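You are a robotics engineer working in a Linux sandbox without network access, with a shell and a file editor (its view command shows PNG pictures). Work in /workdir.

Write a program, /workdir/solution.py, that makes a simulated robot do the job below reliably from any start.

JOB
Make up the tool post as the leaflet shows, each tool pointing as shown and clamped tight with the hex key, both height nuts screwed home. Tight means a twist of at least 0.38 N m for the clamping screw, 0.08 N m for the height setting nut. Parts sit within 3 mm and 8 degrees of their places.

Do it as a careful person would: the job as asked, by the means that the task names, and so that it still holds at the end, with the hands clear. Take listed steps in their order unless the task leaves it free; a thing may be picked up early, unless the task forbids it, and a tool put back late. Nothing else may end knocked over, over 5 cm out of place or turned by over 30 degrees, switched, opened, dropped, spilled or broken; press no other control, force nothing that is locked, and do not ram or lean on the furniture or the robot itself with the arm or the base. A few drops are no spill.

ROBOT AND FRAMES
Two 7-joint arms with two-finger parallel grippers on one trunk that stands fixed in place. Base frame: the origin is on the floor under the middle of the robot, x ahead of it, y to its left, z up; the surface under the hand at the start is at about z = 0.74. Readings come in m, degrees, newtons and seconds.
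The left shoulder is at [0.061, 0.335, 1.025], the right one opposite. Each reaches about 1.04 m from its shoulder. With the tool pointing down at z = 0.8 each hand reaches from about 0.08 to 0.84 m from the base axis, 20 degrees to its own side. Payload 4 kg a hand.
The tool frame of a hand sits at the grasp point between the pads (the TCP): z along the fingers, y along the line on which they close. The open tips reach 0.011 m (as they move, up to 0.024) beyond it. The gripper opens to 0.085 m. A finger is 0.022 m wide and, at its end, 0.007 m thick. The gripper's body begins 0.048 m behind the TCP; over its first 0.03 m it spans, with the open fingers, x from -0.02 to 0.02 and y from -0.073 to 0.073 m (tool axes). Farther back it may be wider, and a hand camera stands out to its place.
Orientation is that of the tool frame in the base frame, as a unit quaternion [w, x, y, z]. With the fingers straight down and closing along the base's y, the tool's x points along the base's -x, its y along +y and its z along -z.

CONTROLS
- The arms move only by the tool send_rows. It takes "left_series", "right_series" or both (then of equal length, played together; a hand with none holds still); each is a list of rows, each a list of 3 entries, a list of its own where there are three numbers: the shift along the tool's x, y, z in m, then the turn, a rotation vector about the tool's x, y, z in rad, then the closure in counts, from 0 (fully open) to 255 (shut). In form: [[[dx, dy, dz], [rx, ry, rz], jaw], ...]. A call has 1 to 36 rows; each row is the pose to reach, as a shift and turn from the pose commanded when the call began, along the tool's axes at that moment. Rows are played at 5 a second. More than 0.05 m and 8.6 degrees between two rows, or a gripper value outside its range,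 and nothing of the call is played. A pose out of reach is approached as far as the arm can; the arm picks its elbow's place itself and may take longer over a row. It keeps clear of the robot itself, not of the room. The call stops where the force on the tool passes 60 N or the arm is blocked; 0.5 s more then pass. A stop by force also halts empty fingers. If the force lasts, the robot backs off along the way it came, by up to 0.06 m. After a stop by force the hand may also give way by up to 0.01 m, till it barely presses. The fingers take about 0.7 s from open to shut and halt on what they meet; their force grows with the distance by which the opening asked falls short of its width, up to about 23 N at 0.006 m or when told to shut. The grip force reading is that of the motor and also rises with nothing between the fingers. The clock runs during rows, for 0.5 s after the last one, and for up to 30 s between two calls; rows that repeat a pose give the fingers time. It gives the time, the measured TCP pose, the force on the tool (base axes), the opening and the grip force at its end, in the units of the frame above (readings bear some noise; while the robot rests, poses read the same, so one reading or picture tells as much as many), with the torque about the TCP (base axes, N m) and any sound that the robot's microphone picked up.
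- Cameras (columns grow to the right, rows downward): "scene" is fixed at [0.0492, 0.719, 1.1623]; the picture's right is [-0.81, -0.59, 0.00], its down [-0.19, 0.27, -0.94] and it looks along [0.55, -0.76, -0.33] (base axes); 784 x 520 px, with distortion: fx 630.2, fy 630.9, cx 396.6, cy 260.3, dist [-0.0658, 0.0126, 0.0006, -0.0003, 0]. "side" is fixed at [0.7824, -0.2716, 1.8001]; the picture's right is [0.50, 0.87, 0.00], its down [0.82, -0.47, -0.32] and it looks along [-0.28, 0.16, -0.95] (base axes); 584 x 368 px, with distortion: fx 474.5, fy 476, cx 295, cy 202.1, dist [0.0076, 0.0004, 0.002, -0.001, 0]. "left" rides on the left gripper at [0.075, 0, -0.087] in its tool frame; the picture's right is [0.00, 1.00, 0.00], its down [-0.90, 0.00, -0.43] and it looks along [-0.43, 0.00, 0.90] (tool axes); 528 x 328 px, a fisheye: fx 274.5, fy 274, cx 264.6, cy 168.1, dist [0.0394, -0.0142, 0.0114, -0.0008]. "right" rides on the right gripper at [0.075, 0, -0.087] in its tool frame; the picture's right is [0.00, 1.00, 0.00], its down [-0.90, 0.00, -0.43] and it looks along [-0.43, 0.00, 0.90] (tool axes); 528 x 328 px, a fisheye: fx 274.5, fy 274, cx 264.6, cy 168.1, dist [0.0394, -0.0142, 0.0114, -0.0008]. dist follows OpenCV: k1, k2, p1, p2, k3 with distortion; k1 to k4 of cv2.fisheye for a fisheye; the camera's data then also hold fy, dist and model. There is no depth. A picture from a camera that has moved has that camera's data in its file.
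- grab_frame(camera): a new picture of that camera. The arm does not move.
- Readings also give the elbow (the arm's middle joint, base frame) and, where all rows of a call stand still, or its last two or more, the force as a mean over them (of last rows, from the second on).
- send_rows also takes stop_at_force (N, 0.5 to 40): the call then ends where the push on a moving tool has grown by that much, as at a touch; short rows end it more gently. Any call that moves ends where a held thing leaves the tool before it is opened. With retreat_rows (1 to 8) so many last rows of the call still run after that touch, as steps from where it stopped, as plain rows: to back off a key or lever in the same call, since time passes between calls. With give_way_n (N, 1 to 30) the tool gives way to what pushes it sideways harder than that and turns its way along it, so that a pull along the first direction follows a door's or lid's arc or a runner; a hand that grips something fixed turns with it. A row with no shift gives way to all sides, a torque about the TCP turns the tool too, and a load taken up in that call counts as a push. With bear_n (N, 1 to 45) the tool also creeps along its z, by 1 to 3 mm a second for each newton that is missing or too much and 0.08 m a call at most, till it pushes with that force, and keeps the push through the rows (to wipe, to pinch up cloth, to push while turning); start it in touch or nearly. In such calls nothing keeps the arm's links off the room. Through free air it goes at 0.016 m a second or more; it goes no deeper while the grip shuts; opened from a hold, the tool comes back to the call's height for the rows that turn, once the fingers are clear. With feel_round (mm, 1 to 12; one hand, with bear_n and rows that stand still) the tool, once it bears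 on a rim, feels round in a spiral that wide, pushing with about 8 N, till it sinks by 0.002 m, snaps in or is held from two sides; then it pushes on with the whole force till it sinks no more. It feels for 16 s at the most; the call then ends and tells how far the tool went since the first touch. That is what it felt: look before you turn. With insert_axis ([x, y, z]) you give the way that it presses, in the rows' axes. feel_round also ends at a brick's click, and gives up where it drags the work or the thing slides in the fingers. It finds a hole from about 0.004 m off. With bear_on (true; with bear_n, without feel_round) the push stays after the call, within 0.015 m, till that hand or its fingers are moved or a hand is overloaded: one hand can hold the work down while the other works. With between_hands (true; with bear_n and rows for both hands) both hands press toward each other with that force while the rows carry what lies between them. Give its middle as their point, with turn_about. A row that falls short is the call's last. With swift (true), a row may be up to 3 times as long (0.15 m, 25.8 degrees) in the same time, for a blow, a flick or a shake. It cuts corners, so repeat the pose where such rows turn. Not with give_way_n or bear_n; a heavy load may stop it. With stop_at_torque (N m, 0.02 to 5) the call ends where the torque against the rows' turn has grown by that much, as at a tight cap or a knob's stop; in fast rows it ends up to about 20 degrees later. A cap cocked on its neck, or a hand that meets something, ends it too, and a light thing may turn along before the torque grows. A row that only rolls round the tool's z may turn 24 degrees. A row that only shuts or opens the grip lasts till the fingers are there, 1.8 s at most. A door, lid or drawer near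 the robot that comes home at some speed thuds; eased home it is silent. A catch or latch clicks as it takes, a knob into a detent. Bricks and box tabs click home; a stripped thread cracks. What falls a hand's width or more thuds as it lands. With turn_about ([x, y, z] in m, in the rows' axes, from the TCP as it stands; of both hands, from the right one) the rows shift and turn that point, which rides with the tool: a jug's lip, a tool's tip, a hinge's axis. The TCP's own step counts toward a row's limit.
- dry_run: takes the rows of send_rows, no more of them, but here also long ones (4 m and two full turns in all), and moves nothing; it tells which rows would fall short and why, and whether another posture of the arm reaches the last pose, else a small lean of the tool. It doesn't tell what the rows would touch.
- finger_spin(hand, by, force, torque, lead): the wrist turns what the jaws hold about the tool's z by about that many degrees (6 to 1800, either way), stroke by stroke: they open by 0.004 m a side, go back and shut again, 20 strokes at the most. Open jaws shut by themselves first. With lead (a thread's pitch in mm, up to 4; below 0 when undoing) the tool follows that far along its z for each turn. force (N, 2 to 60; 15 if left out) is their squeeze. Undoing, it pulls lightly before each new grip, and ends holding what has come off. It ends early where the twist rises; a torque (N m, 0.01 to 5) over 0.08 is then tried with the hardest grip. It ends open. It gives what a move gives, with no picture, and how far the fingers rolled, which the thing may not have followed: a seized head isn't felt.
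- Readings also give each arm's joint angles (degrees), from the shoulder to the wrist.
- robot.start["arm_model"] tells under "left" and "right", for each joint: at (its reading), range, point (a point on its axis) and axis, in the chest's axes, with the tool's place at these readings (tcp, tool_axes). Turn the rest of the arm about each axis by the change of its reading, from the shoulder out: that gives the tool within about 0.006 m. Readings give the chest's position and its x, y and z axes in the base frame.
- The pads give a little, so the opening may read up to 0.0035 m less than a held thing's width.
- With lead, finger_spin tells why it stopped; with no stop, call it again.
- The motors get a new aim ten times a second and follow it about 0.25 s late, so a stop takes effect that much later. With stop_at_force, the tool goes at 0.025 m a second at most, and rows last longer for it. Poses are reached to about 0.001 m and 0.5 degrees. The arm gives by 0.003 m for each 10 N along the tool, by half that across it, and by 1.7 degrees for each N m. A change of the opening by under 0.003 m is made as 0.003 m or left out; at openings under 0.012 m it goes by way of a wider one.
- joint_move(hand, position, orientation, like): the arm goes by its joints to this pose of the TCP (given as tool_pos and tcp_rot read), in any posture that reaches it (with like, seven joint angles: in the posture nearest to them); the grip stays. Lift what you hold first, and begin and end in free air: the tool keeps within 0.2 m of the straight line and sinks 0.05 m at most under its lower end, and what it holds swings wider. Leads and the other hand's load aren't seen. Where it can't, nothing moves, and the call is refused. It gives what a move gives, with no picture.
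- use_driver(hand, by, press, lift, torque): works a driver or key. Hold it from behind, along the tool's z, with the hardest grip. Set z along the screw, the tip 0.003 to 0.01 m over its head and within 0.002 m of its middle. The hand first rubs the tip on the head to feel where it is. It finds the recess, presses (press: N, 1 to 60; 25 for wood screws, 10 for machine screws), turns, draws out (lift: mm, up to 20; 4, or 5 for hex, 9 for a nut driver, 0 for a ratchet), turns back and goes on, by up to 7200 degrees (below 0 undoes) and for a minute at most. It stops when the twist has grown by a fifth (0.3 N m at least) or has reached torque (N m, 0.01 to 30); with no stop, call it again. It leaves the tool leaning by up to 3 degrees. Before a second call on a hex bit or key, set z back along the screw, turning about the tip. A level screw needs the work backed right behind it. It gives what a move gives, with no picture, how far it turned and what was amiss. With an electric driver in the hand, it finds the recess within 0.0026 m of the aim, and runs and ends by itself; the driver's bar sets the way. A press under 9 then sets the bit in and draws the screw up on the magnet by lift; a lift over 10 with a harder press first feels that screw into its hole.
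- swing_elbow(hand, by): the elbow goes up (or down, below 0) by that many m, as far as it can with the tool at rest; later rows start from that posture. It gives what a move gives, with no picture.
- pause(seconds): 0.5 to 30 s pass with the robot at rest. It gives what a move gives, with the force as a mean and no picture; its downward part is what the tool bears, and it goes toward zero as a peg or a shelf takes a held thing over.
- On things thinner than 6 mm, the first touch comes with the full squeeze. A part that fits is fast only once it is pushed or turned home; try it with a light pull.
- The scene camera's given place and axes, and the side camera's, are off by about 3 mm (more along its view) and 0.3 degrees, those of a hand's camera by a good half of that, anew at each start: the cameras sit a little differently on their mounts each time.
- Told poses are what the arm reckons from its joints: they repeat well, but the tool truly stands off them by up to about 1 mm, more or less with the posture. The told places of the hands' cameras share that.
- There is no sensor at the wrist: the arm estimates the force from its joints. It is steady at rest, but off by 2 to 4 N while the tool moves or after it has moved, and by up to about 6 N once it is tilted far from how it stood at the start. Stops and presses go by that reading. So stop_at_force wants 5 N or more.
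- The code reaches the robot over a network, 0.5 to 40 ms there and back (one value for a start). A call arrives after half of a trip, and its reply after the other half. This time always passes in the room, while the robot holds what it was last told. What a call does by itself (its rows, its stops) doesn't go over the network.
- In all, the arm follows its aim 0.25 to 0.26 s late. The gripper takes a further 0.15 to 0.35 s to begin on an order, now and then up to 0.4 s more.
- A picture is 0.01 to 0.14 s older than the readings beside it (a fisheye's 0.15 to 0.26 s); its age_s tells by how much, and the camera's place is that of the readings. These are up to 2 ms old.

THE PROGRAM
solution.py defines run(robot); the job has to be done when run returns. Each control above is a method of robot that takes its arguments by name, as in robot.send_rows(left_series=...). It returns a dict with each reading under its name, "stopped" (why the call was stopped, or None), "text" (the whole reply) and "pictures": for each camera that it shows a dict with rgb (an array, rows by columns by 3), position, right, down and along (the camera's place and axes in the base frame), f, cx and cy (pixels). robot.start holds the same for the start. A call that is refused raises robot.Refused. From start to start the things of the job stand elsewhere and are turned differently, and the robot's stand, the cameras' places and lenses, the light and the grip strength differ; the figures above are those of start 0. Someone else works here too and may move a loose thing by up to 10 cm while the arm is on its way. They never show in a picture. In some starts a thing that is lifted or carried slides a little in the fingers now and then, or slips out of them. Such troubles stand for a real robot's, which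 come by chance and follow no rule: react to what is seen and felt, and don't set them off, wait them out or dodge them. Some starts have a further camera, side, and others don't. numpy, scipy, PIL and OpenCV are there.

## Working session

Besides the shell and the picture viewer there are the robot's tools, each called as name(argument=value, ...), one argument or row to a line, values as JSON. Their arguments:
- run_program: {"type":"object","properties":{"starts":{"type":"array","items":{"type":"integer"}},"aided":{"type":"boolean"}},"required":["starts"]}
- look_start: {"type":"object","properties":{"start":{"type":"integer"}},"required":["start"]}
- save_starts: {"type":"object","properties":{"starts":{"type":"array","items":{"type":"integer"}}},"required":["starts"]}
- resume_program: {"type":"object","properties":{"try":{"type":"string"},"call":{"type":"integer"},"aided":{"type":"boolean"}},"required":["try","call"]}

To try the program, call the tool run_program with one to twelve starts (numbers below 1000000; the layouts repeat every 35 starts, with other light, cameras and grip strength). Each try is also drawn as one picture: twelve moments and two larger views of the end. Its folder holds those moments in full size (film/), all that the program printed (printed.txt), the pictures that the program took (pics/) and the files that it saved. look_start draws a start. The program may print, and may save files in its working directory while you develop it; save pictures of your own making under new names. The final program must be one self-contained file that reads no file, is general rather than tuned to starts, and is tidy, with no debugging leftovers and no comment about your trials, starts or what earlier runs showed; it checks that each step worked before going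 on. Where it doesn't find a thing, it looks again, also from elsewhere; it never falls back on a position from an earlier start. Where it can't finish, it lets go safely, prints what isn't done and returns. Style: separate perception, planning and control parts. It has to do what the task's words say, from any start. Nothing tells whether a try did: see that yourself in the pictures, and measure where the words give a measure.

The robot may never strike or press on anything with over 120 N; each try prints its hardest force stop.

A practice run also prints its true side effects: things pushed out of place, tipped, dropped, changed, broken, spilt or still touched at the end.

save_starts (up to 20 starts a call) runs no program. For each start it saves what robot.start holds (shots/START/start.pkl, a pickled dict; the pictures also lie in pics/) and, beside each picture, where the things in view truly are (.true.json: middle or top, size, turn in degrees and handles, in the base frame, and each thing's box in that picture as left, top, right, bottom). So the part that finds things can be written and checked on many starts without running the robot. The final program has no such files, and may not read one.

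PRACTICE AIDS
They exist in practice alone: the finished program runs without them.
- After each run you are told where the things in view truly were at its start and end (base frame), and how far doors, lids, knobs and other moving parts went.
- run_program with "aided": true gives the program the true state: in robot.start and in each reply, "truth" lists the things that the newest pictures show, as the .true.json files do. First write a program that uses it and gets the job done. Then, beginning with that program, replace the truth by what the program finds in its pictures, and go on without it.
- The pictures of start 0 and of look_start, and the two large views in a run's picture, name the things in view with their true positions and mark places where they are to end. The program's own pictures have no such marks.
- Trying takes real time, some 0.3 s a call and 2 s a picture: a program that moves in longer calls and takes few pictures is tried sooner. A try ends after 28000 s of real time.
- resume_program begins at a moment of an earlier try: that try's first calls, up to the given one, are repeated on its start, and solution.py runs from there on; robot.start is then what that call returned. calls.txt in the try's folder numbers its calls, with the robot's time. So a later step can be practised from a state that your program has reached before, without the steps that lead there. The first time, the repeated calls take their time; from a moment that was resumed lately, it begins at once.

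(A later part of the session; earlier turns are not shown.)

```bash
cd /workdir; cat xh.py; echo ------; cat e7.py; echo -----; cat t20.py; echo ----; cat t23.py; ls runs; cat ev.sh
```

```text
def truth(arm, name):
    r = arm.robot.grab_frame(camera=arm.side); CALLS[0] += 1
    for t in r.get('truth') or []:
        if name in t['name'] and np.linalg.norm(np.array(t['centre'][:2]) - arm.T[:2, 3]) < 0.09: print('   truth', t['name'], t['centre'], t['yaw'], t['tilt'])
def nearest(w, kind, xy):
    return min((p for p in w.parts if p.kind is kind), key=lambda p: np.linalg.norm(p.middle[:2] - xy))
def inspect(crew, arm, part, azs=(0, 70)):
    views = crew.close_views(arm, part.middle, 2)
    before = part.middle
    refine(part, views, crew.world.bodies([part]), BENCH)
    print('inspect', part.kind.name, (part.middle - before) / MM, round(part.match, 2), part.middle / MM)
    part.views = views
    return views
def pick(crew, arm, part, grasp, extra=0.010, lift=0.05):
    arm.jaw = jaw_for(grasp.width + extra)
    goal = part.T @ grasp.T
    print('pick strain', arm.reach.strain(goal), 'crowd', crew.terrain([part]).crowding(goal, grasp.width, grasp.width + extra))
    crew.go(arm, shifted(goal, 0.035 * Z))
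    v = arm.look(); before = part.middle
    refine(part, [v, *getattr(part, 'views', [])], crew.world.bodies([part]), BENCH)
    print('hover', (part.middle - before) / MM, round(part.match, 2))
    show(v, [part], 'hover')
    goal = part.T @ grasp.T
    r = arm.glide(goal, step=0.02, stop_at_force=12)
    print('down', r['stopped'], (arm.T - goal)[:3, 3] / MM, arm.force)
    arm.set_jaw(SHUT)
    print('width', arm.width / MM, grasp.width, arm.reading('grasp_force'), arm.force)
    arm.held, arm.grip = part, inverse(arm.T) @ part.T
    arm.play([shifted(arm.T, z * MM * Z) for z in (2, 5, 9, 13, 17, 22, 28, 38, 50, 50, 50)])
    print('lifted', arm.width, arm.force)
    return gauge(arm)
def gauge(arm, v=None, others=(), turn=1.5):
    v = v or arm.look(); part = arm.held
    moves = Freedom(pose(part.middle, arm.T[:3, :3]), (1.0, 0.7, 0.5), (1.5, 1.5, turn))
    c = adjust([Link(part, v, [moves], (), others)], (5, 3, 2, 1.5))
    part.match = agreement(part, [v], others)[0]
    print('gauge', moves.value[:3] / MM, np.degrees(moves.value[3:]), round(part.match, 2))
    arm.grip = inverse(arm.T) @ part.T
    show(v, [part], 'held')
    return v
def sight(crew, arm, v=None):
    v = v or arm.look(); b = crew.world.block; before = b.T
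    refit(b, [v], (2, 2, 0.01), (0.01, 0.01, 1), [p for p in crew.world.parts], (6, 4, 2.5, 1.5), slack=0.2)
    print('block', (b.T - before)[:3, 3] / MM, round(heading(b.T[:3, 0]), 2), round(b.match, 2), b.T[:3, 3] / MM)
    show(v, [b, *crew.world.parts], 'block', half=150, size=600)
    return v
def rel(crew, T): return (inverse(crew.world.block.T) @ T)[:3, 3] / MM

def choose(crew, arm, part, grasps, places, extra=0.01):
    terrain = crew.terrain([part]); best = []
    for g in grasps:
        ends = [(arm.reach.strain(P @ g.T) + terrain.crowding(P @ g.T, g.width, g.width + 0.005), k) for k, P in enumerate(places)]
        for tw in part.kind.twins:
            T = part.T @ tw @ g.T
            if T[2, 2] < -0.5:
                best.append((g.cost + arm.reach.strain(T) + terrain.crowding(T, g.width, g.width + extra) + min(ends)[0], len(best), tw, g, places[min(ends)[1]]))
    cost, _, tw, g, P = min(best); print('cost', round(cost, 2))
    assert np.isfinite(cost)
    part.T = part.T @ tw
    return g, P
def at(crew, x, y, z, yaw=0): return crew.world.block.T @ pose(np.array([x, y, z]) * MM, rot(Z, yaw))
def adopt(crew, arm, kind, xy):
    w = crew.world; c = np.r_[xy, BENCH + 0.01]
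    views = crew.close_views(arm, c, 4, 0.2)
    found = w.find_parts({kind: 1}, [v for v in views if v], c - 0.04, c + 0.04)
    print('adopt', [(p.middle / MM, p.match) for p in found]); w.parts += found
    return found[0]
------

def run(robot):
    crew = restore(robot, 'runs/021_start0/spun.state', Porter); w = crew.world; L, R = crew.arms; CALLS[0] = 381
    screw = R.held; R.held = None; R.jaw = jaw_for(0.02)
    nearest(w, TOOLS, (0.66, 0.05)).T = shifted(resting(TOOL, rot(Z, 183), BENCH + 0.014), [0.638, 0.063, 0])
    screw.T = at(crew, -26, -68.5, 52)
    nut = nearest(w, NUTS, (0.485, -0.386))
    _, arm, grasp, T = crew.bring(nut, Goal(NUTS, [at(crew, 0, -56, 80, a) for a in range(0, 360, 30)]))
    yaw = heading((inverse(w.block.T) @ T)[:3, 0])
    P = lambda z: arm.carrying(at(crew, 0, -56, z, yaw))
    crew.go(arm, P(100))
    crew.gauge(arm, crew.sight(arm))
    arm.glide(P(88), step=0.01, rest=2); truth(arm, 'height'); truth(arm, 'tool holder', 0.03)
    save(crew, 'nutup')
    arm.glide(P(74), step=0.002, stop_at_force=6); print('touch', rel(crew, nut.T), arm.force); truth(arm, 'height')
    arm.held = None
    for k in range(5):
        r = arm.call('finger_spin', hand=arm.side, by=720, lead=1.25, torque=0.16)
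        print('spun', rel(crew, arm.T @ arm.grip), arm.force, arm.width, arm.roll); truth(arm, 'height'); truth(arm, 'tool holder', 0.03)
        if r['stopped']: break
    arm.glide(shifted(arm.T, 0.04 * Z), step=0.01, rest=2); nut.T = at(crew, 0, -56, 76)
    crew.sight(arm); truth(arm, 'height')
-----
exec(open('/workdir/dev.py').read())
def loadv(run, ks=None):
    out=[]
    for f in sorted(glob.glob(f'/workdir/runs/{run}/s0*.pkl')):
        d=pickle.load(open(f,'rb')); v=View(d['pic'],d['mount'],[Body(finger_screen(round(d['width']/MM)),d['T'])]); v.tool=d['T']; v.side=d['side']; out.append(v)
    return out if ks is None else [out[k] for k in ks]
def loadstate(path):
    d=pickle.load(open('/workdir/runs/'+path,'rb')); SH={'block': BLOCK, 'rest': REST, 'leaflet': LEAFLET, 'L': BOARDS[1], 'R': BOARDS[-1]}
    w=World(BENCH); w.front, w.block, w.leaflet = d['front'], Body(BLOCK, d['block']), Body(LEAFLET, d['leaflet'])
    w.fixtures = [Body(SH[k], T) for k, T in d['fixtures']]
    for n, v in d['parts']:
        p = Part(next(k for k in KINDS if k.name == n), v['T']); vars(p).update(v); w.parts.append(p)
    return w
def nearest(w, kind, xy):
    return min((p for p in w.parts if p.kind is kind), key=lambda p: np.linalg.norm(p.middle[:2] - xy))
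ST=pickle.load(open('/workdir/shots/0/start.pkl','rb'))
REACH={s:Reach(ST['arm_model'][s],np.array(ST['chest position'])) for s in ('left','right')}
class FakeArm:
    def __init__(s,side): s.side=side; s.sign=1 if side=='left' else -1; s.reach=REACH[side]; s.held=None
ARMS=[FakeArm('left'),FakeArm('right')]
def desc(steps): return ' | '.join('%s %s g%d tilt%d'%(s.action,s.arm.side[0],[g for k in GRASPS.values() for g in [k] if s.grasp in k][0].index(s.grasp),angle((s.T@s.grasp.T)[:3,2],-Z))+(' @%s'%np.round(s.T[:3,3],2) if s.action in('put','pass') else '') for s in steps)
----
exec(open('/workdir/t20.py').read())
import json
def things(k):
    out={}
    for f in glob.glob(f'/workdir/shots/{k}/pics/*.true.json'):
        d=json.load(open(f)); d=d['things'] if isinstance(d,dict) and 'things' in d else d
        for t in d: out[(t['name'],tuple(t['centre']))]=t
    return list(out.values())
if __name__=='__main__':
  for z in (0.80,0.84,0.86,0.89):
    xs=np.arange(0.6,0.8,0.002); L=REACH['left']
    print(z,[ (round(float(xs[np.isfinite(L.strain([pose([x,y,z],rot(Z,150)@DOWN) for x in xs]))].max()),3)) for y in (-0.1,-0.05,0,0.05,0.1,0.15)])
  for k in range(35):
    T=things(k); b=next((t for t in T if 'block' in t['name']),None); r=next((t for t in T if 'key rest' in t['name']),None)
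    if not b: print(k,'no block'); continue
    c=np.array(b['centre']); near=[(t['name'].split()[-1],np.round((np.array(t['centre'])-c)[:2]*1000).astype(int).tolist(),t['yaw']) for t in T if t is not b and -0.26<t['centre'][0]-c[0]<0 and abs(t['centre'][1]-c[1])<0.15]
    print(k,b['centre'][:2],b['yaw'],near if c[0]>0.66 else '')
003_start0
004_start0
005_start0
006_start0
007_start21
007_start7
008_start1
008_start13
008_start18
008_start19
008_start2
008_start32
008_start34
009_start1
009_start2
010_start0
011_start0
012_start0
013_start0
014_start0
015_start0
016_start0
017_start0
018_start0
019_start0
020_start0
021_start0
022_start0
023_start0
024_start0
025_start0
026_start0
027_start0
028_start0
029_start0
export OMP_NUM_THREADS=1 OPENBLAS_NUM_THREADS=1
(python3 t9.py 19 7 1 2 13 > v/o1.txt 2>&1 & python3 t9.py 18 21 32 34 > v/o2.txt 2>&1; wait); cat v/o1.txt v/o2.txt
```

```bash
cd /workdir; cat runs/029_start0/printed.txt | head -150; ls runs/029_start0
```

```text
   381 plan nut 0.21 pick r g0 tilt0 | place r g0 tilt0
   388 plan nut 0.23 pick r g1 tilt0 | place r g1 tilt0
   392 hover [ 0.06  0.04 -0.01] 0.78 0.75 
   394 took 22.0 21.8 
   396 gauge [-0.38  0.17 -0.11] [-0.46  0.12  0.  ] 0.67 
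   396 plan nut 0.01 place r g1 tilt0
   400 block [-0.19 -0.04 -0.  ] 0.69 
   400 gauge [ 0.03  0.08 -0.06] [ 0.58 -1.91 -0.  ] 0.54 
   truth height setting nut [0.655, -0.076, 0.843] 90.0 2
   truth spare tool holder [0.655, -0.079, 0.798] -90.0 0
== saved nutup after call 403 t 725.1 wall 86 cpu 5
  # 404 727.0 send_rows ['stopped in row 6 (right hand): the force on the tool changed by as much as was asked']
touch [  0.29 -55.52  83.75] [ 0.1 -0.6  0.3]
   truth height setting nut [0.655, -0.075, 0.839] 87.0 0
  # 406 775.4 finger_spin ['fingers rolled: 720.0', 'strokes: 5']
spun [  1.51 -56.35  82.13] [1.  0.  0.6] 0.0328 158.5
   truth height setting nut [0.655, -0.076, 0.837] 75.0 0
   truth spare tool holder [0.655, -0.08, 0.798] -90.0 0
  # 409 833.6 finger_spin ['fingers rolled: 720.0', 'strokes: 5']
spun [  1.56 -55.34  79.82] [1.6 0.7 0.2] 0.032 159.3
   truth height setting nut [0.655, -0.076, 0.834] 75.0 0
   truth spare tool holder [0.655, -0.08, 0.798] -90.0 0
  # 412 899.0 finger_spin ['fingers rolled: 695.0', 'strokes: 6', 'stopped: the twist at the wrist rose to the torque asked for']
spun [  0.58 -55.1   77.5 ] [ 0.2 -0.2  0.4] 0.032 107.6
   truth height setting nut [0.655, -0.076, 0.832] 87.0 0
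   truth spare tool holder [0.655, -0.08, 0.798] -91.0 0
  # 415 900.5 send_rows ['stopped in row 5 (right hand): the held thing left the tool']
   416 block [ 0.04 -0.47  0.  ] 0.66 
   truth height setting nut [0.655, -0.075, 0.832] 88.0 0
calls.txt
film
film.png
nutup.state
o0392_hover.png
o0396_gauge.png
o0400_block.png
o0400_gauge.png
o0416_block.png
pics
printed.txt
s000.pkl
s001.pkl
s002.pkl
s003.pkl
s004.pkl
s005.pkl
solution.py
```

```bash
cd /workdir; cat e6.py; echo ------; cat runs/028_start0/printed.txt | head -120; echo; diff <(sed -n '/^def run/,$p' runs/027_start0/solution.py) <(sed -n '/^def run/,$p' runs/028_start0/solution.py) | head -60
```

```text
def run(robot):
    crew = restore(robot, 'runs/020_start0/toolupright.state'); w = crew.world; L, R = crew.arms
    L.jaw = R.jaw = SHUT; R.held = None; CALLS[0] = 309
    nearest(w, TOOLS, (0.63, -0.1)).T = at(crew, -8, -66.5, 38.7, 180)
    for arm, side, xy, gx, off in ((L, 1, (0.676, 0.309), -46, -24),):
        part = nearest(w, TOOLS, xy)
        inspect(crew, arm, part)
        place = lambda d, dz=0, off=off: at(crew, side * (8 + off), side * (67.5 + d), 38.7 + dz, 0 if side == 1 else 180)
        g, P = choose(crew, arm, part, pinches((gx, 0, 7), Y, -Z, 11.8, (0,), ((0, 5.5),)), [place(0, 1.5)])
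        pick(crew, arm, part, g)
        truth(arm, 'turning')
        crew.go(arm, place(22, 1.5) @ inverse(arm.grip))
        v = sight(crew, arm); gauge(arm, v, w.bodies([part])); truth(arm, 'turning')
        arm.glide(place(17, 1.5) @ inverse(arm.grip), rest=2)
        print('aim err', rel(crew, part.T), arm.force)
        save(crew, 'toolup' + arm.side)
        r = arm.glide(place(0, 1.5) @ inverse(arm.grip), step=0.004, stop_at_force=7)
        print('after', rel(crew, part.T), arm.force); truth(arm, 'turning')
        arm.held = None
        arm.set_jaw(jaw_for(0.02))
        arm.glide(shifted(arm.T, 0.03 * Z), step=0.01, rest=2)
        part.T = place(0)
        v = sight(crew, arm); truth(arm, 'turning')
        arm.jaw = SHUT
        end, o = (62, 1) if off > 0 else (-46, -1)
        R_ = rot(Y, 10 * o * side) @ arm.T[:3, :3]
        push = lambda x, z: pose(apply(at(crew, side * x, side * 67.5, z), [0, 0, 0]), R_) @ pose([0, 0, -0.02])
        arm.glide(push(end + off + o * 15, 75), rest=2)
        arm.glide(push(end + off + o * 15, 45), step=0.01, stop_at_force=10)
        arm.glide(push(end + o * 11, 45), step=0.004, stop_at_force=10)
        arm.glide(push(end + o * 17, 75), step=0.01, rest=2)
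        part.T = place(0, 0, 0)
        v = sight(crew, arm); truth(arm, 'turning')
    save(crew, 'tools')
    arm, side = R, -1
    part = nearest(w, SCREWS, (0.582, -0.258))
    inspect(crew, arm, part)
    g, P = choose(crew, arm, part, [x for a in range(0, 180, 30) for x in pinches((0, 0, 26), level(a), -Z, 12.7, (0,), ((0, 5),))], [at(crew, -26, side * 68.5, 67.5, a) for a in range(0, 360, 30)])
    pick(crew, arm, part, g)
    up = lambda d: shifted(at(crew, -26, side * 68.5, 67.5, heading(P[:3, 0])), d * MM * Z) @ inverse(arm.grip)
    crew.go(arm, up(12))
    v = sight(crew, arm); gauge(arm, v)
    arm.glide(up(4), rest=2)
    print('aim err', rel(crew, part.T), arm.force); truth(arm, 'screw')
    save(crew, 'screwup')
    arm.glide(up(-15), step=0.003, stop_at_force=6)
    print('touch', rel(crew, part.T), arm.force); truth(arm, 'screw')
    for k in range(2):
        r = arm.call('finger_spin', hand=arm.side, by=720, lead=1.25)
        print('spun', rel(crew, part.T), arm.force, arm.width, arm.roll); truth(arm, 'screw'); show(arm.look(), [part], 'spun')
    save(crew, 'spun')
------
start tcp [-28.27 -68.6  122.  ] yaw 8.3 F [ 2.8  1.7 -0.4] Mz 0.12 tq 0.12 w 0.0065 22.8 [(-91.0, 0, 0.798), (-73.0, 0, 0.806), (11.0, 91, 0.833), (-90.0, 0, 0.781)]
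eased tcp [-28.57 -68.7  122.  ] yaw 12.1 F [2.6 1.5 0. ] Mz -0.15 tq -0.15 w 0.006 21.7 [(-91.0, 0, 0.798), (-73.0, 0, 0.806), (13.0, 91, 0.833), (-90.0, 0, 0.781)]
open tcp [-29.17 -68.89 121.8 ] yaw 12.1 F [-0.1  0.1  0.4] Mz -0.17 tq -0.17 w 0.0127 0.1 [(-91.0, 0, 0.798), (-73.0, 0, 0.806), (17.0, 91, 0.831), (-90.0, 0, 0.781)]
slid tcp [-58.19 -75.1  122.61] yaw 12.1 F [1.1 0.3 0.8] Mz -0.2 tq -0.20 w 0.0127 0.0 [(-91.0, 0, 0.798), (-73.0, 0, 0.806), (17.0, 91, 0.831), (-90.0, 0, 0.781)]
shut tcp [-57.29 -75.41 123.11] yaw 12.3 F [2.8 0.5 2.6] Mz -0.2 tq -0.20 w 0.006 21.9 [(-91.0, 0, 0.798), (-73.0, 0, 0.806), (13.0, 89, 0.832), (-90.0, 0, 0.781)]
tight tcp [-57.38 -74.61 123.21] yaw 9.7 F [ 4.1 -0.9  2.5] Mz 0.0 tq 0.05 w 0.006 21.7 [(-91.0, 0, 0.798), (-75.0, 0, 0.806), (11.0, 89, 0.832), (-90.0, 0, 0.781)]
tight tcp [-57.88 -72.6  123.51] yaw 6.2 F [ 4.4 -1.8  2.2] Mz 0.21 tq 0.28 w 0.0065 21.6 [(-91.0, 0, 0.798), (-78.0, 0, 0.806), (7.0, 89, 0.832), (-90.0, 0, 0.781)]
tight tcp [-57.57 -71.31 123.41] yaw 3.4 F [ 2.9 -2.   4.8] Mz 0.43 tq 0.50 w 0.0065 22.0 [(-91.0, 0, 0.798), (-80.0, 0, 0.806), (5.0, 89, 0.833), (-90.0, 0, 0.781)]
tight tcp [-57.47 -69.31 123.61] yaw 0.3 F [ 4.1 -2.5  3.5] Mz 0.33 tq 0.41 w 0.0065 22.5 [(-91.0, 0, 0.798), (-82.0, 0, 0.806), (2.0, 90, 0.833), (-90.0, 0, 0.781)]
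tight tcp [-57.56 -68.21 123.61] yaw -2.7 F [ 3.2 -3.4  5.6] Mz 0.31 tq 0.41 w 0.0067 21.6 [(-91.0, 0, 0.798), (-84.0, 0, 0.806), (0.0, 90, 0.833), (-90.0, 0, 0.781)]
tight tcp [-57.56 -66.21 123.41] yaw -6.0 F [ 3.6 -4.3  4.1] Mz 0.47 tq 0.60 w 0.0073 22.1 [(-91.0, 0, 0.798), (-87.0, 0, 0.806), (-3.0, 91, 0.833), (-90.0, 0, 0.781)]
tight tcp [-57.35 -65.01 123.41] yaw -8.3 F [ 3.2 -5.9  5.1] Mz 0.18 tq 0.35 w 0.0073 22.4 [(-91.0, 0, 0.798), (-89.0, 0, 0.806), (-5.0, 91, 0.833), (-90.0, 0, 0.781)]
tight tcp [-57.45 -63.51 123.01] yaw -12.1 F [ 2.4 -7.4  6.2] Mz 0.35 tq 0.57 w 0.0075 22.9 [(-91.0, 0, 0.798), (-92.0, 0, 0.806), (-8.0, 91, 0.833), (-90.0, 0, 0.781)]
tight tcp [-57.45 -63.11 123.01] yaw -15.1 F [  0.6 -11.7   7.5] Mz 0.4 tq 0.76 w 0.0085 22.2 [(-91.0, 0, 0.798), (-92.0, 1, 0.806), (-8.0, 91, 0.833), (-90.0, 0, 0.781)]
tight tcp [-56.95 -62.71 123.21] yaw -17.5 F [ -3.6 -15.7   9.8] Mz 0.32 tq 0.82 w 0.0092 22.8 [(-91.0, 0, 0.798), (-92.0, 1, 0.806), (-8.0, 91, 0.833), (-90.0, 0, 0.781)]
tight tcp [-56.84 -62.01 122.91] yaw -20.9 F [ -5.1 -22.8  11.3] Mz 0.52 tq 1.25 w 0.0107 22.9 [(-91.0, 1, 0.798), (-92.0, 1, 0.807), (-9.0, 92, 0.833), (-90.0, 0, 0.781)]
tight tcp [-58.3  -48.7  122.51] yaw -23.4 F [ -7.1 -14.8   8.5] Mz 0.36 tq 0.97 w 0.01 22.2 [(-95.0, 1, 0.798), (-96.0, 1, 0.807), (-13.0, 91, 0.833)]
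eased tcp [-58.61 -49.5  121.91] yaw -15.4 F [-1.8 -8.9  4.4] Mz 0.43 tq 0.75 w 0.0067 22.3 [(-95.0, 0, 0.798), (-96.0, 0, 0.806), (-13.0, 91, 0.833)]

2,7c2,7
<     crew = restore(robot, 'runs/026_start0/keyup.state', Porter); w = crew.world; L, R = crew.arms
<     arm = R
<     TIP = pose(rotation=rot(Y, 90)) @ pose([-0.0327, 0, -0.0917])
<     def st(n, tr=False):
<         K = inverse(w.block.T) @ arm.held.T @ inverse(TIP); tip = apply(arm.held.T, [0.0327, 0, 0.0917])
<         tq = arm.reading('moment')[2] + np.cross(arm.T[:3, 3] - tip, arm.force)[2]
---
>     GRASPS[KEYS].insert(1, GRASPS[KEYS][0])
>     crew = restore(robot, 'runs/023_start0/driven.state', Porter); w = crew.world; L, R = crew.arms
>     arm = R; key = arm.held
>     axis = apply(key.T, [0.0327, 0, 0.0917])
>     def st(n, tr=True):
>         tq = arm.reading('moment')[2] + np.cross(arm.T[:3, 3] - axis, arm.force)[2]
11,19c11,23
<             s = [(t['yaw'], t['tilt'], t['centre'][2]) for t in r['truth'] if ('screw' in t['name'] or 'key' in t['name']) and np.linalg.norm(np.array(t['centre'][:2]) - tip[:2]) < 0.08]
<         print(n, 'tip', K[:3, 3] / MM, 'yaw %.1f' % heading(K[:3, 0]), 'F', arm.force, 'tq %.2f' % tq, 'w', arm.width, s, arm.readings['t'])
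<         return K
<     P = lambda z, a, d=(0, 0): arm.carrying(at(crew, -26 + d[0], -68.5 + d[1], z, a) @ TIP)
<     for yaw in (81, 75, 87, 69):
<         arm.glide(P(82, yaw), step=0.005, rest=2); st('above')
<         arm.play([arm.T] * 10, bear_n=4, feel_round=1.5); K = st('felt', True)
<         arm.glide(shifted(arm.T, 0.008 * Z), step=0.002)
<         arm.glide(P(110, yaw), step=0.02, rest=2); crew.gauge(arm); print('tip in tool', apply(arm.grip, [0.0327, 0, 0.0917]) / MM, arm.grip[:3, 0])
---
>             s = [(t['yaw'], t['tilt'], t['centre'][2]) for t in r['truth'] if ('screw' in t['name'] or 'key' in t['name'] or 'block' in t['name'] or 'holder' in t['name']) and np.linalg.norm(np.array(t['centre'][:2]) - axis[:2]) < 0.08]
>         print(n, 'tcp', rel(crew, arm.T), 'yaw %.1f' % heading(arm.T[:3, 0]), 'F', arm.force, 'Mz', arm.reading('moment')[2], 'tq %.2f' % tq, 'w', arm.width, arm.reading('grasp_force'), s)
>         return tq
>     st('start')
>     arm.glide(turned(arm.T, rot(Z, 4), axis), turn=2, rest=2); st('eased')
>     arm.release(0.007); st('open'); show(arm.look(), [key], 'open', half=100)
>     along = unit((key.T[:3, 2]) * [1, 1, 0]); T0 = arm.T
>     arm.glide(shifted(T0, -0.03 * along), step=0.01, rest=2); st('slid'); show(arm.look(), [key], 'slid', half=100)
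>     arm.set_jaw(SHUT); st('shut'); T1 = arm.T
>     for k in range(1, 13):
>         arm.glide(turned(T1, rot(Z, -3 * k), axis), turn=1.5, rest=2)
>         if abs(st('tight')) > 1.4: break
>     arm.glide(turned(arm.T, rot(Z, 8), axis), turn=2, rest=2); st('eased')
```

```bash
cd /workdir; sed -n '/^def run/,$p' runs/027_start0/solution.py; cat runs/027_start0/printed.txt | head -60; for r in 022 023 024 025 026; do echo == $r; sed -n '/^def run/,$p' runs/${r}_start0/solution.py; cut -c1-220 runs/${r}_start0/printed.txt | tail -42; done
```

```text
def run(robot):
    crew = restore(robot, 'runs/026_start0/keyup.state', Porter); w = crew.world; L, R = crew.arms
    arm = R
    TIP = pose(rotation=rot(Y, 90)) @ pose([-0.0327, 0, -0.0917])
    def st(n, tr=False):
        K = inverse(w.block.T) @ arm.held.T @ inverse(TIP); tip = apply(arm.held.T, [0.0327, 0, 0.0917])
        tq = arm.reading('moment')[2] + np.cross(arm.T[:3, 3] - tip, arm.force)[2]
        s = ''
        if tr:
            r = robot.grab_frame(camera='right'); CALLS[0] += 1
            s = [(t['yaw'], t['tilt'], t['centre'][2]) for t in r['truth'] if ('screw' in t['name'] or 'key' in t['name']) and np.linalg.norm(np.array(t['centre'][:2]) - tip[:2]) < 0.08]
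        print(n, 'tip', K[:3, 3] / MM, 'yaw %.1f' % heading(K[:3, 0]), 'F', arm.force, 'tq %.2f' % tq, 'w', arm.width, s, arm.readings['t'])
        return K
    P = lambda z, a, d=(0, 0): arm.carrying(at(crew, -26 + d[0], -68.5 + d[1], z, a) @ TIP)
    for yaw in (81, 75, 87, 69):
        arm.glide(P(82, yaw), step=0.005, rest=2); st('above')
        arm.play([arm.T] * 10, bear_n=4, feel_round=1.5); K = st('felt', True)
        arm.glide(shifted(arm.T, 0.008 * Z), step=0.002)
        arm.glide(P(110, yaw), step=0.02, rest=2); crew.gauge(arm); print('tip in tool', apply(arm.grip, [0.0327, 0, 0.0917]) / MM, arm.grip[:3, 0])
above tip [-25.28 -67.73  81.6 ] yaw 81.2 F [0.2 0.7 0.5] tq -0.03 w 0.006  760.8
  # 422 778.3 send_rows ['the right tool went since the first touch: [-0.001, -0.001, -0.0046]']
felt tip [-26.75 -69.84  72.78] yaw 81.4 F [ 0.3 -1.4  6.2] tq -0.12 w 0.006 [(-69.0, 0, 0.806), (82.0, 90, 0.833)] 778.3
   426 gauge [-0.38  0.58  0.33] [ 0.44 -1.47  0.25] 0.56 
tip in tool [ 7.03  0.36 42.72] [-0.05 -0.01  1.  ]
above tip [-26.5  -68.44  81.05] yaw 74.9 F [ 0.3 -0.5  1. ] tq -0.03 w 0.006  783.4
  # 428 800.5 send_rows ['the right tool went since the first touch: [-0.0008, -0.0025, -0.0047]', 'stopped in row 10 (right hand): it sank and bears again, or is held from two sides']
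felt tip [-26.79 -70.25  71.6 ] yaw 77.7 F [2.9 1.  2.5] tq -0.08 w 0.006 [(-69.0, 0, 0.806), (79.0, 92, 0.831)] 800.5
   432 gauge [0.02 0.11 0.13] [-0.14 -1.1  -0.66] 0.56 
tip in tool [ 6.38  0.16 43.52] [-0.07 -0.01  1.  ]
above tip [-26.31 -68.77  82.27] yaw 86.7 F [-0.4  0.4  1.1] tq -0.00 w 0.006  805.5
  # 434 823.5 send_rows ['the right tool went since the first touch: [0.0003, -0.0017, 0.0]']
felt tip [-24.86 -69.6   75.59] yaw 87.8 F [1.  0.5 5.1] tq -0.12 w 0.006 [(-69.0, 0, 0.806), (88.0, 91, 0.835)] 823.5
   438 gauge [ 0.11 -0.08  0.35] [ 0.11 -0.84  0.4 ] 0.6 
tip in tool [ 5.98  0.25 44.37] [-0.08 -0.01  1.  ]
above tip [-26.54 -67.81  81.77] yaw 69.4 F [-0.6  0.1  1. ] tq 0.01 w 0.006  828.5
  # 440 846.4 send_rows ['the right tool went since the first touch: [0.001, -0.0015, 0.0]']
felt tip [-24.85 -68.83  74.65] yaw 69.7 F [0.8 1.7 3.4] tq -0.08 w 0.006 [(-69.0, 0, 0.806), (70.0, 91, 0.834)] 846.4
   444 gauge [ 0.32 -0.06  0.33] [ 0.09 -1.07  0.09] 0.61 
tip in tool [ 5.63  0.19 45.33] [-0.1  -0.02  1.  ]
== 022
def run(robot):
    crew = restore(robot, 'runs/021_start0/spun.state', Porter if False else None) if False else None
    d = pickle.load(open('/workdir/runs/021_start0/spun.state', 'rb'))
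    crew = restore(robot, 'runs/021_start0/spun.state', Porter); w = crew.world; L, R = crew.arms
    screw = R.held; R.held = None; R.jaw = jaw_for(0.02)
    screw.T = at(crew, -26, -68.5, 55.2)
    nearest(w, TOOLS, (0.66, 0.05)).T = shifted(resting(TOOL, rot(Z, -191), BENCH), [0.63, 0.086, 0])
    nut = nearest(w, NUTS, (0.645, 0.1)); nut.T = shifted(nut.T, [-0.003, 0.014, 0])
    R.glide(shifted(R.T, 0.04 * Z), step=0.01)
    key = nearest(w, KEYS, (0.5, 0)); print(key.T)
    crew.key_home = key.T
    TIP = pose(rotation=rot(Y, 90)) @ pose([-0.0327, 0, -0.0917])
    _, arm, grasp, T = crew.bring(key, Goal(KEYS, [at(crew, -26, -68.5, 90, a) @ TIP for a in range(0, 360, 30)]))
    save(crew, 'keyheld')
    yaw = heading((inverse(w.block.T) @ T @ inverse(TIP))[:3, 0])
    crew.go(arm, arm.carrying(at(crew, -26, -68.5, 103, yaw) @ TIP))
    crew.gauge(arm, crew.sight(arm))
    print('tip in tool', apply(arm.grip, [0.0327, 0, 0.0917]) / MM, arm.grip[:3, 0])
    arm.glide(arm.carrying(at(crew, -26, -68.5, 55.2 + 28 + 5, yaw) @ TIP), rest=2)
    truth(arm, 'key'); truth(arm, 'screw')
    save(crew, 'keyup')
    r = arm.call('use_driver', hand=arm.side, by=1800, press=10, lift=5, torque=0.6)
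    print(r['text']); truth(arm, 'key'); truth(arm, 'screw')
    crew.gauge(arm)
    save(crew, 'driven')
   392 hover [ 0.06  0.12 -0.05] 0.83 0.77 
   394 took 7.3 6.9 
   396 gauge [-0.44 -0.42  0.42] [ 0.51 -0.25  0.34] 0.71 
   396 plan key 6.01 pass r g1 tilt50 @[ 0.34 -0.    1.  ] | place r g1 tilt0
   400 gauge [ 0.28  0.08 -0.24] [ 0.35 -0.36  0.45] 0.71 
   403 meet [ 1.12  0.51 -0.83] 0.76 
   405 meet [-0.38 -2.39  2.85] 0.76 
   407 took 6.0 6.0 [-2.2 -0.8  1.2] [ 2.1  0.4 -1.9] 
   410 gauge [0.31 0.02 0.39] [ 0.5  -0.23  0.3 ] 0.65 
   410 plan key 0.01 place r g1 tilt0
== saved keyheld after call 410 t 675.1 wall 165 cpu 6
   415 block [-0.33  0.16 -0.  ] 0.7 
   415 gauge [-0.48  0.4  -0.05] [-0.64  1.82 -0.38] 0.55 
tip in tool [ 1.2   0.66 44.07] [0.03 0.01 1.  ]
   truth large hex key [0.59, -0.109, 0.846] 30.0 90
   truth clamping screw [0.629, -0.088, 0.809] -86.0 0
== saved keyup after call 418 t 686.0 wall 176 cpu 6
  # 419 740.8 use_driver ['turned: 110.0']
t: 740.8
left_tool_pos: [0.33, 0.4493, 1.0298]
left_tcp_rot: [-0.003, 0.906, -0.423, -0.001]
left_force: [2.1, -0.7, -0.1]
left_moment: [0.05, 0.25, 0.08]
left_width: 0.0208
left_grasp_force: 0.1
left_joint angles: [4.6, -1.2, 28.1, 110.8, 0.9, 70.0, 73.2]
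left_elbow: [0.055, 0.3371, 1.446]
right_tool_pos: [0.6294, -0.0883, 0.8703]
right_tcp_rot: [-0.016, -0.329, 0.944, 0.003]
right_force: [-0.1, 2.0, -0.7]
right_moment: [-0.55, -0.05, -0.16]
right_width: 0.006
right_grasp_force: 22.1
right_joint angles: [14.1, 53.8, -21.0, 56.8, 16.9, 73.7, -173.8]
right_elbow: [0.3901, -0.253, 1.2752]
chest position: [-0.0, 0.0001, 1.025]
chest axes: [[1.0, 0.0, 0.0], [0.0, 1.0, 0.0], [0.0, 0.0, 1.0]]
turned: 110.0
   truth large hex key [0.663, -0.061, 0.842] -142.0 91
   truth clamping screw [0.629, -0.088, 0.808] 66.0 0
   422 gauge [-0.4  -0.42  0.17] [ 0.67  0.56 -0.11] 0.56 
== saved driven after call 422 t 740.8 wall 233 cpu 6
== 023
def run(robot):
    crew = restore(robot, 'runs/022_start0/keyup.state', Porter); w = crew.world; L, R = crew.arms
    arm = R
    tip = lambda: apply(arm.held.T, [0.0327, 0, 0.0917])
    def st(n):
        print(n, 'j7', arm.reading('joint angles')[6], 'roll', arm.roll, 'tip', rel(crew, pose(tip())), 'tcp', rel(crew, arm.T), 'lean', round(angle(arm.T[:3, 2], -Z), 1), 'F', arm.force, 'M', arm.reading('moment'), 't', arm.readings['t'])
    st('start')
    p = tip()
    arm.play([turned(arm.T, rot(Z, 8 * k), p) for k in (*range(1, 16), 15, 15)])
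    st('rolled')
    for k in range(3):
        r = arm.call('use_driver', hand=arm.side, by=1800, press=10, lift=5, torque=0.6)
        print({k: v for k, v in r.items() if not k.startswith(('left', 'right', 'chest', 'text', 'truth', 'pictures'))})
        st('driven'); truth(arm, 'clamping', 0.03)
        T = turned(arm.T, spin(swing(arm.T[:3, 2], -Z)), tip())
        arm.glide(T, rest=2)
    save(crew, 'driven')
start j7 12.6 roll -12.6 tip [-26.02 -67.75  87.81] tcp [-26.36 -67.6  131.9 ] lean 1.4 F [0.1 0.7 0.1] M [-0.32, -0.12, -0.13] t 686.1
rolled j7 118.6 roll -118.6 tip [-25.25 -68.21  88.01] tcp [-25.36 -68.71 132.1 ] lean 1.4 F [-0.1  0.   1. ] M [-0.06, -0.11, -0.1] t 690.0
  # 420 752.8 use_driver ['turned: 241.0', 'stopped: the bit has found no recess']
{'stopped': 'the bit has found no recess', 't': 752.8, 'turned': 241.0}
driven j7 120.7 roll -120.7 tip [-26.65 -68.98  84.72] tcp [-26.16 -68.6  128.8 ] lean 1.7 F [ 1.  -0.3  0.5] M [-0.11, -0.1, -0.1] t 752.8
   truth clamping screw [0.629, -0.088, 0.808] -77.0 0
  # 423 788.3 use_driver ['turned: 252.0', 'stopped: the grip bears no more twist']
{'stopped': 'the grip bears no more twist', 't': 788.3, 'turned': 252.0}
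driven j7 -29.3 roll 29.3 tip [-27.05 -68.97  78.15] tcp [-27.96 -67.5  122.2 ] lean 1.5 F [1.2 0.5 1.8] M [-0.1, 0.05, -0.13] t 788.3
   truth clamping screw [0.629, -0.088, 0.806] -73.0 0
  # 426 797.9 use_driver ['turned: 0.0', 'stopped: the grip bears no more twist']
{'stopped': 'the grip bears no more twist', 't': 797.9, 'turned': 0.0}
driven j7 -31.8 roll 31.8 tip [-26.86 -69.09  78.24] tcp [-27.26 -67.5  122.3 ] lean 1.9 F [2.1 0.1 0.3] M [-0.25, -0.09, 0.21] t 797.9
   truth clamping screw [0.629, -0.088, 0.806] -73.0 0
== saved driven after call 428 t 799.1 wall 157 cpu 2
== 024
def run(robot):
    crew = restore(robot, 'runs/021_start0/spun.state', Porter); w = crew.world; L, R = crew.arms
    screw = R.held; R.held = None; R.jaw = jaw_for(0.02)
    nearest(w, TOOLS, (0.66, 0.05)).T = shifted(resting(TOOL, rot(Z, 183), BENCH + 0.014), [0.638, 0.063, 0])
    tips = lambda: rel(crew, R.T @ pose(0.0245 * Z))
    print('tips', tips())
    r = R.call('finger_spin', hand='right', by=1800, lead=0.3)
    print({k: v for k, v in r.items() if not k.startswith(('left', 'right', 'chest', 'text', 'truth', 'pictures'))}, tips(), R.force, R.reading('moment'))
    r = robot.grab_frame(camera='right'); CALLS[0] += 1
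    print([t for t in r['truth'] if 'screw' in t['name']][0])
    screw.T = at(crew, -26, -68.5, 51.5)
    R.glide(shifted(R.T, 0.04 * Z), step=0.01)
    key = nearest(w, KEYS, (0.5, 0))
    crew.key_home = key.T
    TIP = pose(rotation=rot(Y, 90)) @ pose([-0.0327, 0, -0.0917])
    _, arm, grasp, T = crew.bring(key, Goal(KEYS, [at(crew, -26, -68.5, 90, a) @ TIP for a in range(0, 360, 30)]))
    crew.other(arm).look()
    save(crew, 'keyheld')
    yaw = heading((inverse(w.block.T) @ T @ inverse(TIP))[:3, 0])
    crew.go(arm, arm.carrying(at(crew, -26, -68.5, 100, yaw) @ TIP))
    crew.gauge(arm, crew.sight(arm))
    print('tip in tool', apply(arm.grip, [0.0327, 0, 0.0917]) / MM, arm.grip[:3, 0], arm.roll)
    truth(arm, 'key'); truth(arm, 'screw')
    save(crew, 'keyup')
tips [-26.95 -68.1   75.41]
  # 379 696.4 finger_spin ['fingers rolled: 751.0', 'strokes: 7', 'stopped: it turns too hard, or the strokes slip, at about 0.22 N m']
{'stopped': 'it turns too hard, or the strokes slip, at about 0.22 N m', 't': 696.4, 'fingers rolled': 751.0, 'strokes': 7} [-26.94 -68.01  75.21] [ 0.  -0.6  0.8] [-0.12, -0.25, 0.09]
{'name': 'clamping screw', 'centre': [0.629, -0.088, 0.806], 'size': [0.013, 0.013, 0.028], 'yaw': -69.0, 'tilt': 0, 'foot_top_z': [0.792, 0.82]}
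   381 plan key 6.02 pick l g18 tilt0 | pass r g0 tilt50 @[ 0.35 -0.    0.99] | place r g0 tilt0
   390 plan key 6.02 pick l g18 tilt0 | pass r g0 tilt50 @[ 0.35 -0.    0.99] | place r g0 tilt0
   394 hover [ 0.13  0.02 -0.02] 0.82 0.75 
   396 took 7.3 6.9 
   398 gauge [-0.4   0.02  0.68] [1.26 0.11 0.54] 0.72 
   398 plan key 6.01 pass r g0 tilt50 @[ 0.35 -0.    0.99] | place r g0 tilt0
   402 gauge [ 0.62 -0.12 -0.51] [-0.02 -0.62  0.06] 0.7 
   405 meet [ 0.29 -0.14  0.63] 0.7 
   407 meet [ 0.22  0.25 -0.8 ] 0.74 
   409 took 6.0 6.0 [-2.7  0.9  0.9] [ 0.3 -0.1 -1.9] 
   412 gauge [-0.16  0.36  0.46] [ 0.07 -0.59 -0.38] 0.68 
   412 plan key 0.01 place r g0 tilt0
== saved keyheld after call 413 t 746.6 wall 101 cpu 5
   418 block [-0.22  0.1  -0.  ] 0.66 
   418 gauge [0.27 0.17 0.81] [0.12 3.54 0.02] 0.6 
tip in tool [19.23 -0.08 46.83] [ 0.06 -0.01  1.  ] -11.0
   truth large hex key [0.591, -0.11, 0.857] 30.0 90
   truth clamping screw [0.629, -0.088, 0.806] -69.0 0
== saved keyup after call 420 t 756.2 wall 109 cpu 6
== 025
def run(robot):
    crew = restore(robot, 'runs/024_start0/keyup.state', Porter); w = crew.world; L, R = crew.arms
    arm = R
    arm.grip = pickle.load(open('/workdir/runs/024_start0/keyheld.state', 'rb'))['arms'][1][3]; arm.held.T = arm.T @ arm.grip
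    TIP = pose(rotation=rot(Y, 90)) @ pose([-0.0327, 0, -0.0917])
    def st(n, tr=False):
        K = inverse(w.block.T) @ arm.held.T @ inverse(TIP); tip = apply(arm.held.T, [0.0327, 0, 0.0917])
        tq = arm.reading('moment')[2] + np.cross(arm.T[:3, 3] - tip, arm.force)[2]
        s = ''
        if tr:
            r = robot.grab_frame(camera='right'); CALLS[0] += 1
            s = [(t['yaw'], t['tilt']) for t in r['truth'] if ('screw' in t['name'] or 'key' in t['name'] or 'block' in t['name']) and np.linalg.norm(np.array(t['centre'][:2]) - tip[:2]) < 0.08]
        print(n, 'tip', K[:3, 3] / MM, 'yaw %.1f' % heading(K[:3, 0]), 'F', arm.force, 'Mz', arm.reading('moment')[2], 'tq %.2f' % tq, 'w', arm.width, s)
        return K, tq
    K, _ = st('start', True); yaw = heading(K[:3, 0])
    P = lambda z, a: arm.carrying(at(crew, -26, -68.5, z, a) @ TIP)
    arm.glide(P(84, yaw), step=0.01, rest=2); st('above'); show(arm.look(), [arm.held], 'above', half=100)
    r = arm.glide(P(77.5, yaw), step=0.001, rest=2); st('down')
    for k in range(8):
        yaw -= 8
        r = arm.glide(P(77.5, yaw), turn=3, rest=2); K, tq = st('turn')
        if abs(tq) > 0.25: break
    print(r['text'][-300:])
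    show(arm.look(), [arm.held], 'in', half=100)
    arm.glide(P(75, yaw + 4), step=0.001, rest=2); st('deep', True)
    save(crew, 'keyin')
    for k in range(14):
        yaw -= 3
        r = arm.glide(P(75.5, yaw), turn=1.5, rest=2); K, tq = st('tight', True)
        if abs(tq) > 1.3: break
    arm.glide(P(75.5, yaw + 8), turn=1.5, rest=2); st('eased', True)
    arm.glide(P(95, yaw + 8), step=0.003, rest=2); st('out', True)
    crew.gauge(arm)
start tip [-27.04 -69.2  100.34] yaw 29.9 F [ 0.9 -0.1  1. ] Mz -0.11 tq -0.10 w 0.006 [(-69.0, 0), (30.0, 90), (-90.0, 0)]
above tip [-25.94 -68.51  83.74] yaw 29.9 F [ 1.7 -0.1  1.7] Mz 0.2 tq 0.22 w 0.006 
down tip [-26.24 -68.6   79.04] yaw 29.9 F [ 0.9 -0.7  3.2] Mz -0.04 tq -0.02 w 0.006 
turn tip [-25.78 -68.01  78.94] yaw 22.0 F [ 1.3 -0.5  5. ] Mz -0.12 tq -0.10 w 0.006 
turn tip [-25.19 -67.58  78.81] yaw 13.9 F [-0.3 -0.7  6.8] Mz -0.23 tq -0.22 w 0.006 
turn tip [-25.4  -68.2   78.43] yaw 5.5 F [ 0.1 -0.7  8.1] Mz -0.1 tq -0.09 w 0.006 
turn tip [-26.12 -68.15  77.94] yaw -2.1 F [ 0.6 -0.1  7.5] Mz -0.06 tq -0.06 w 0.006 
turn tip [-26.52 -67.97  77.84] yaw -10.0 F [-1.4 -0.6  7.6] Mz 0.01 tq 0.02 w 0.006 
turn tip [-25.84 -68.35  77.7 ] yaw -18.1 F [-0.4 -0.3  8.8] Mz -0.1 tq -0.09 w 0.006 
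turn tip [-25.28 -68.37  77.59] yaw -26.0 F [-1.1  0.7  9.5] Mz -0.14 tq -0.14 w 0.006 
turn tip [-26.3  -69.34  77.35] yaw -34.1 F [-0.1  0.4  7.4] Mz -0.03 tq -0.03 w 0.006 
ht_grasp_force: 21.2
right_joint angles: [34.7, 50.8, 22.4, 63.4, -17.6, 69.5, -47.4]
right_elbow: [0.333, -0.1481, 1.2889]
right joints allow a turn about the tool's z of: [150.0, -260.0]
chest position: [-0.0001, 0.0001, 1.025]
chest axes: [[1.0, 0.0, 0.0002], [0.0, 1.0, 0.0], [-0.0002, 0.0, 1.0]]
deep tip [-27.14 -67.61  75.03] yaw -30.1 F [-2.   1.5  9.6] Mz 0.04 tq 0.03 w 0.006 [(-69.0, 0), (-30.0, 90), (-90.0, 0)]
== saved keyin after call 435 t 773.7 wall 104 cpu 2
tight tip [-26.61 -68.11  75.06] yaw -37.2 F [-1.8  1.2  7.4] Mz -0.15 tq -0.15 w 0.006 [(-69.0, 0), (-37.0, 90), (-90.0, 0)]
tight tip [-26.02 -68.8   75.09] yaw -40.0 F [-1.8  2.5  7.9] Mz -0.1 tq -0.11 w 0.006 [(-69.0, 0), (-40.0, 91), (-90.0, 0)]
tight tip [-25.38 -69.15  75.25] yaw -43.2 F [-0.7  1.6  6.1] Mz -0.08 tq -0.09 w 0.006 [(-69.0, 1), (-43.0, 90), (-90.0, 0)]
tight tip [-25.53 -69.19  75.25] yaw -46.1 F [0.2 1.8 5.7] Mz -0.25 tq -0.27 w 0.006 [(-69.0, 0), (-46.0, 90), (-90.0, 0)]
tight tip [-25.86 -69.23  75.09] yaw -49.3 F [-0.1  1.2  6.1] Mz -0.14 tq -0.15 w 0.006 [(-69.0, 0), (-49.0, 90), (-90.0, 0)]
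tight tip [-26.13 -68.7   74.97] yaw -51.9 F [0.8 0.  5.4] Mz -0.14 tq -0.15 w 0.006 [(-69.0, 0), (-52.0, 90), (-90.0, 0)]
tight tip [-26.42 -68.15  75.05] yaw -55.3 F [-0.8  0.6  5.1] Mz -0.18 tq -0.17 w 0.006 [(-69.0, 0), (-55.0, 90), (-90.0, 0)]
tight tip [-26.34 -68.3   75.27] yaw -58.0 F [-0.8  1.   3.8] Mz -0.14 tq -0.14 w 0.006 [(-69.0, 0), (-58.0, 90), (-90.0, 0)]
tight tip [-25.85 -68.56  75.11] yaw -61.2 F [-1.2  1.1  3.7] Mz -0.01 tq -0.00 w 0.006 [(-69.0, 0), (-61.0, 90), (-90.0, 0)]
tight tip [-26.45 -69.16  75.03] yaw -64.0 F [ 0.2 -0.2  2.6] Mz -0.1 tq -0.10 w 0.006 [(-69.0, 0), (-64.0, 91), (-90.0, 0)]
tight tip [-25.88 -68.53  75.08] yaw -67.2 F [0.3 0.2 2.9] Mz 0.01 tq 0.00 w 0.006 [(-69.0, 0), (-67.0, 90), (-90.0, 0)]
tight tip [-25.42 -68.36  75.18] yaw -69.7 F [0.7 0.9 0.7] Mz -0.1 tq -0.12 w 0.006 [(-69.0, 0), (-69.0, 91), (-90.0, 0)]
tight tip [-26.8  -68.68  75.15] yaw -73.4 F [ 1.3  1.1 -0.6] Mz -0.05 tq -0.08 w 0.006 [(-69.0, 0), (-73.0, 91), (-90.0, 0)]
tight tip [-25.92 -69.11  75.18] yaw -76.1 F [ 1.3  0.7 -1.2] Mz -0.08 tq -0.10 w 0.006 [(-69.0, 0), (-76.0, 90), (-90.0, 0)]
eased tip [-25.95 -68.    76.17] yaw -68.5 F [1.3 0.9 0.7] Mz 0.0 tq -0.03 w 0.006 [(-69.0, 0), (-68.0, 90), (-90.0, 0)]
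out tip [-26.12 -68.6   94.34] yaw -68.1 F [0.8 0.8 0.3] Mz -0.21 tq -0.23 w 0.006 [(-69.0, 0), (-68.0, 91), (-90.0, 0)]
   468 gauge [ 2.15 -0.36  0.01] [-0.55 -0.3  -0.05] 0.46 
== 026
def run(robot):
    crew = restore(robot, 'runs/021_start0/spun.state', Porter); w = crew.world; L, R = crew.arms; CALLS[0] = 381
    screw = R.held; R.held = None; R.jaw = jaw_for(0.02)
    nearest(w, TOOLS, (0.66, 0.05)).T = shifted(resting(TOOL, rot(Z, 183), BENCH + 0.014), [0.638, 0.063, 0])
    screw.T = at(crew, -26, -68.5, 52)
    key = nearest(w, KEYS, (0.5, 0))
    crew.key_home = key.T
    TIP = pose(rotation=rot(Y, 90)) @ pose([-0.0327, 0, -0.0917])
    _, arm, grasp, T = crew.bring(key, Goal(KEYS, [at(crew, -26, -68.5, 90, a) @ TIP for a in range(0, 360, 30)]))
    crew.other(arm).look()
    yaw = heading((inverse(w.block.T) @ T @ inverse(TIP))[:3, 0]) + 30
    crew.go(arm, arm.carrying(at(crew, -26, -68.5, 115, yaw) @ TIP))
    crew.sight(arm)
    print('tip in tool', apply(arm.grip, [0.0327, 0, 0.0917]) / MM, arm.grip[:3, 0], arm.roll)
    arm.glide(arm.carrying(at(crew, -26, -68.5, 85, yaw) @ TIP), step=0.01, rest=2)
    show(arm.look(), [arm.held], 'above', half=100)
    save(crew, 'keyup')
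    def st(n, tr=True):
        K = inverse(w.block.T) @ arm.held.T @ inverse(TIP); tip = apply(arm.held.T, [0.0327, 0, 0.0917])
        tq = arm.reading('moment')[2] + np.cross(arm.T[:3, 3] - tip, arm.force)[2]
        s = ''
        if tr:
            r = robot.grab_frame(camera='right'); CALLS[0] += 1
            s = [(t['yaw'], t['tilt']) for t in r['truth'] if ('screw' in t['name'] or 'key' in t['name'] or 'block' in t['name']) and np.linalg.norm(np.array(t['centre'][:2]) - tip[:2]) < 0.08]
        print(n, 'tip', K[:3, 3] / MM, 'yaw %.1f' % heading(K[:3, 0]), 'F', arm.force, 'Mz', arm.reading('moment')[2], 'tq %.2f' % tq, 'w', arm.width, arm.reading('grasp_force'), s)
    st('up')
    arm.call('use_driver', hand=arm.side, by=180, press=6, lift=5, torque=0.6)
    st('driven'); show(arm.look(), [arm.held], 'driven', half=100)
    save(crew, 'driven')
   381 plan key 6.02 pick l g18 tilt0 | pass r g0 tilt50 @[ 0.34 -0.    1.  ] | place r g0 tilt0
   390 plan key 6.02 pick l g18 tilt0 | pass r g0 tilt50 @[ 0.34 -0.    1.  ] | place r g0 tilt0
   394 hover [ 0.06  0.04 -0.04] 0.83 0.8 
   396 took 7.3 6.9 
   398 gauge [-0.73 -0.38  0.28] [1.26 0.   0.16] 0.73 
   398 plan key 6.01 pass r g0 tilt50 @[ 0.34 -0.    1.  ] | place r g0 tilt0
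   402 gauge [ 0.68  0.24 -0.52] [-0.56 -1.03 -0.02] 0.69 
   405 meet [ 0.4   0.07 -0.89] 0.76 
   407 meet [-0.45  0.46  0.07] 0.76 
   409 took 6.0 6.0 [-2.8  0.3  1.2] [ 1.3 -0.2 -1.9] 
   412 gauge [-0.1   0.19  0.25] [ 0.57 -1.33 -0.1 ] 0.59 
   412 plan key 0.01 place r g0 tilt0
   418 block [-0.52  0.52  0.  ] 0.74 
tip in tool [ 8.28 -0.11 41.48] [-0.02 -0.01  1.  ] -38.5
== saved keyup after call 420 t 759.3 wall 102 cpu 6
up tip [-26.52 -68.83  85.  ] yaw 60.1 F [ 0.3 -1.1  0.9] Mz -0.05 tq -0.04 w 0.006 22.5 [(-69.0, 0), (60.0, 90), (-90.0, 0)]
  # 422 804.2 use_driver ['turned: 81.0', 'stopped: the work gives way under the push']
driven tip [-18.16 -68.61  66.24] yaw -59.6 F [-1.1 -1.4  0.9] Mz 0.09 tq 0.09 w 0.006 21.9 [(-69.0, 0), (-59.0, 86), (-90.0, 0)]
== saved driven after call 424 t 804.2 wall 145 cpu 6
```

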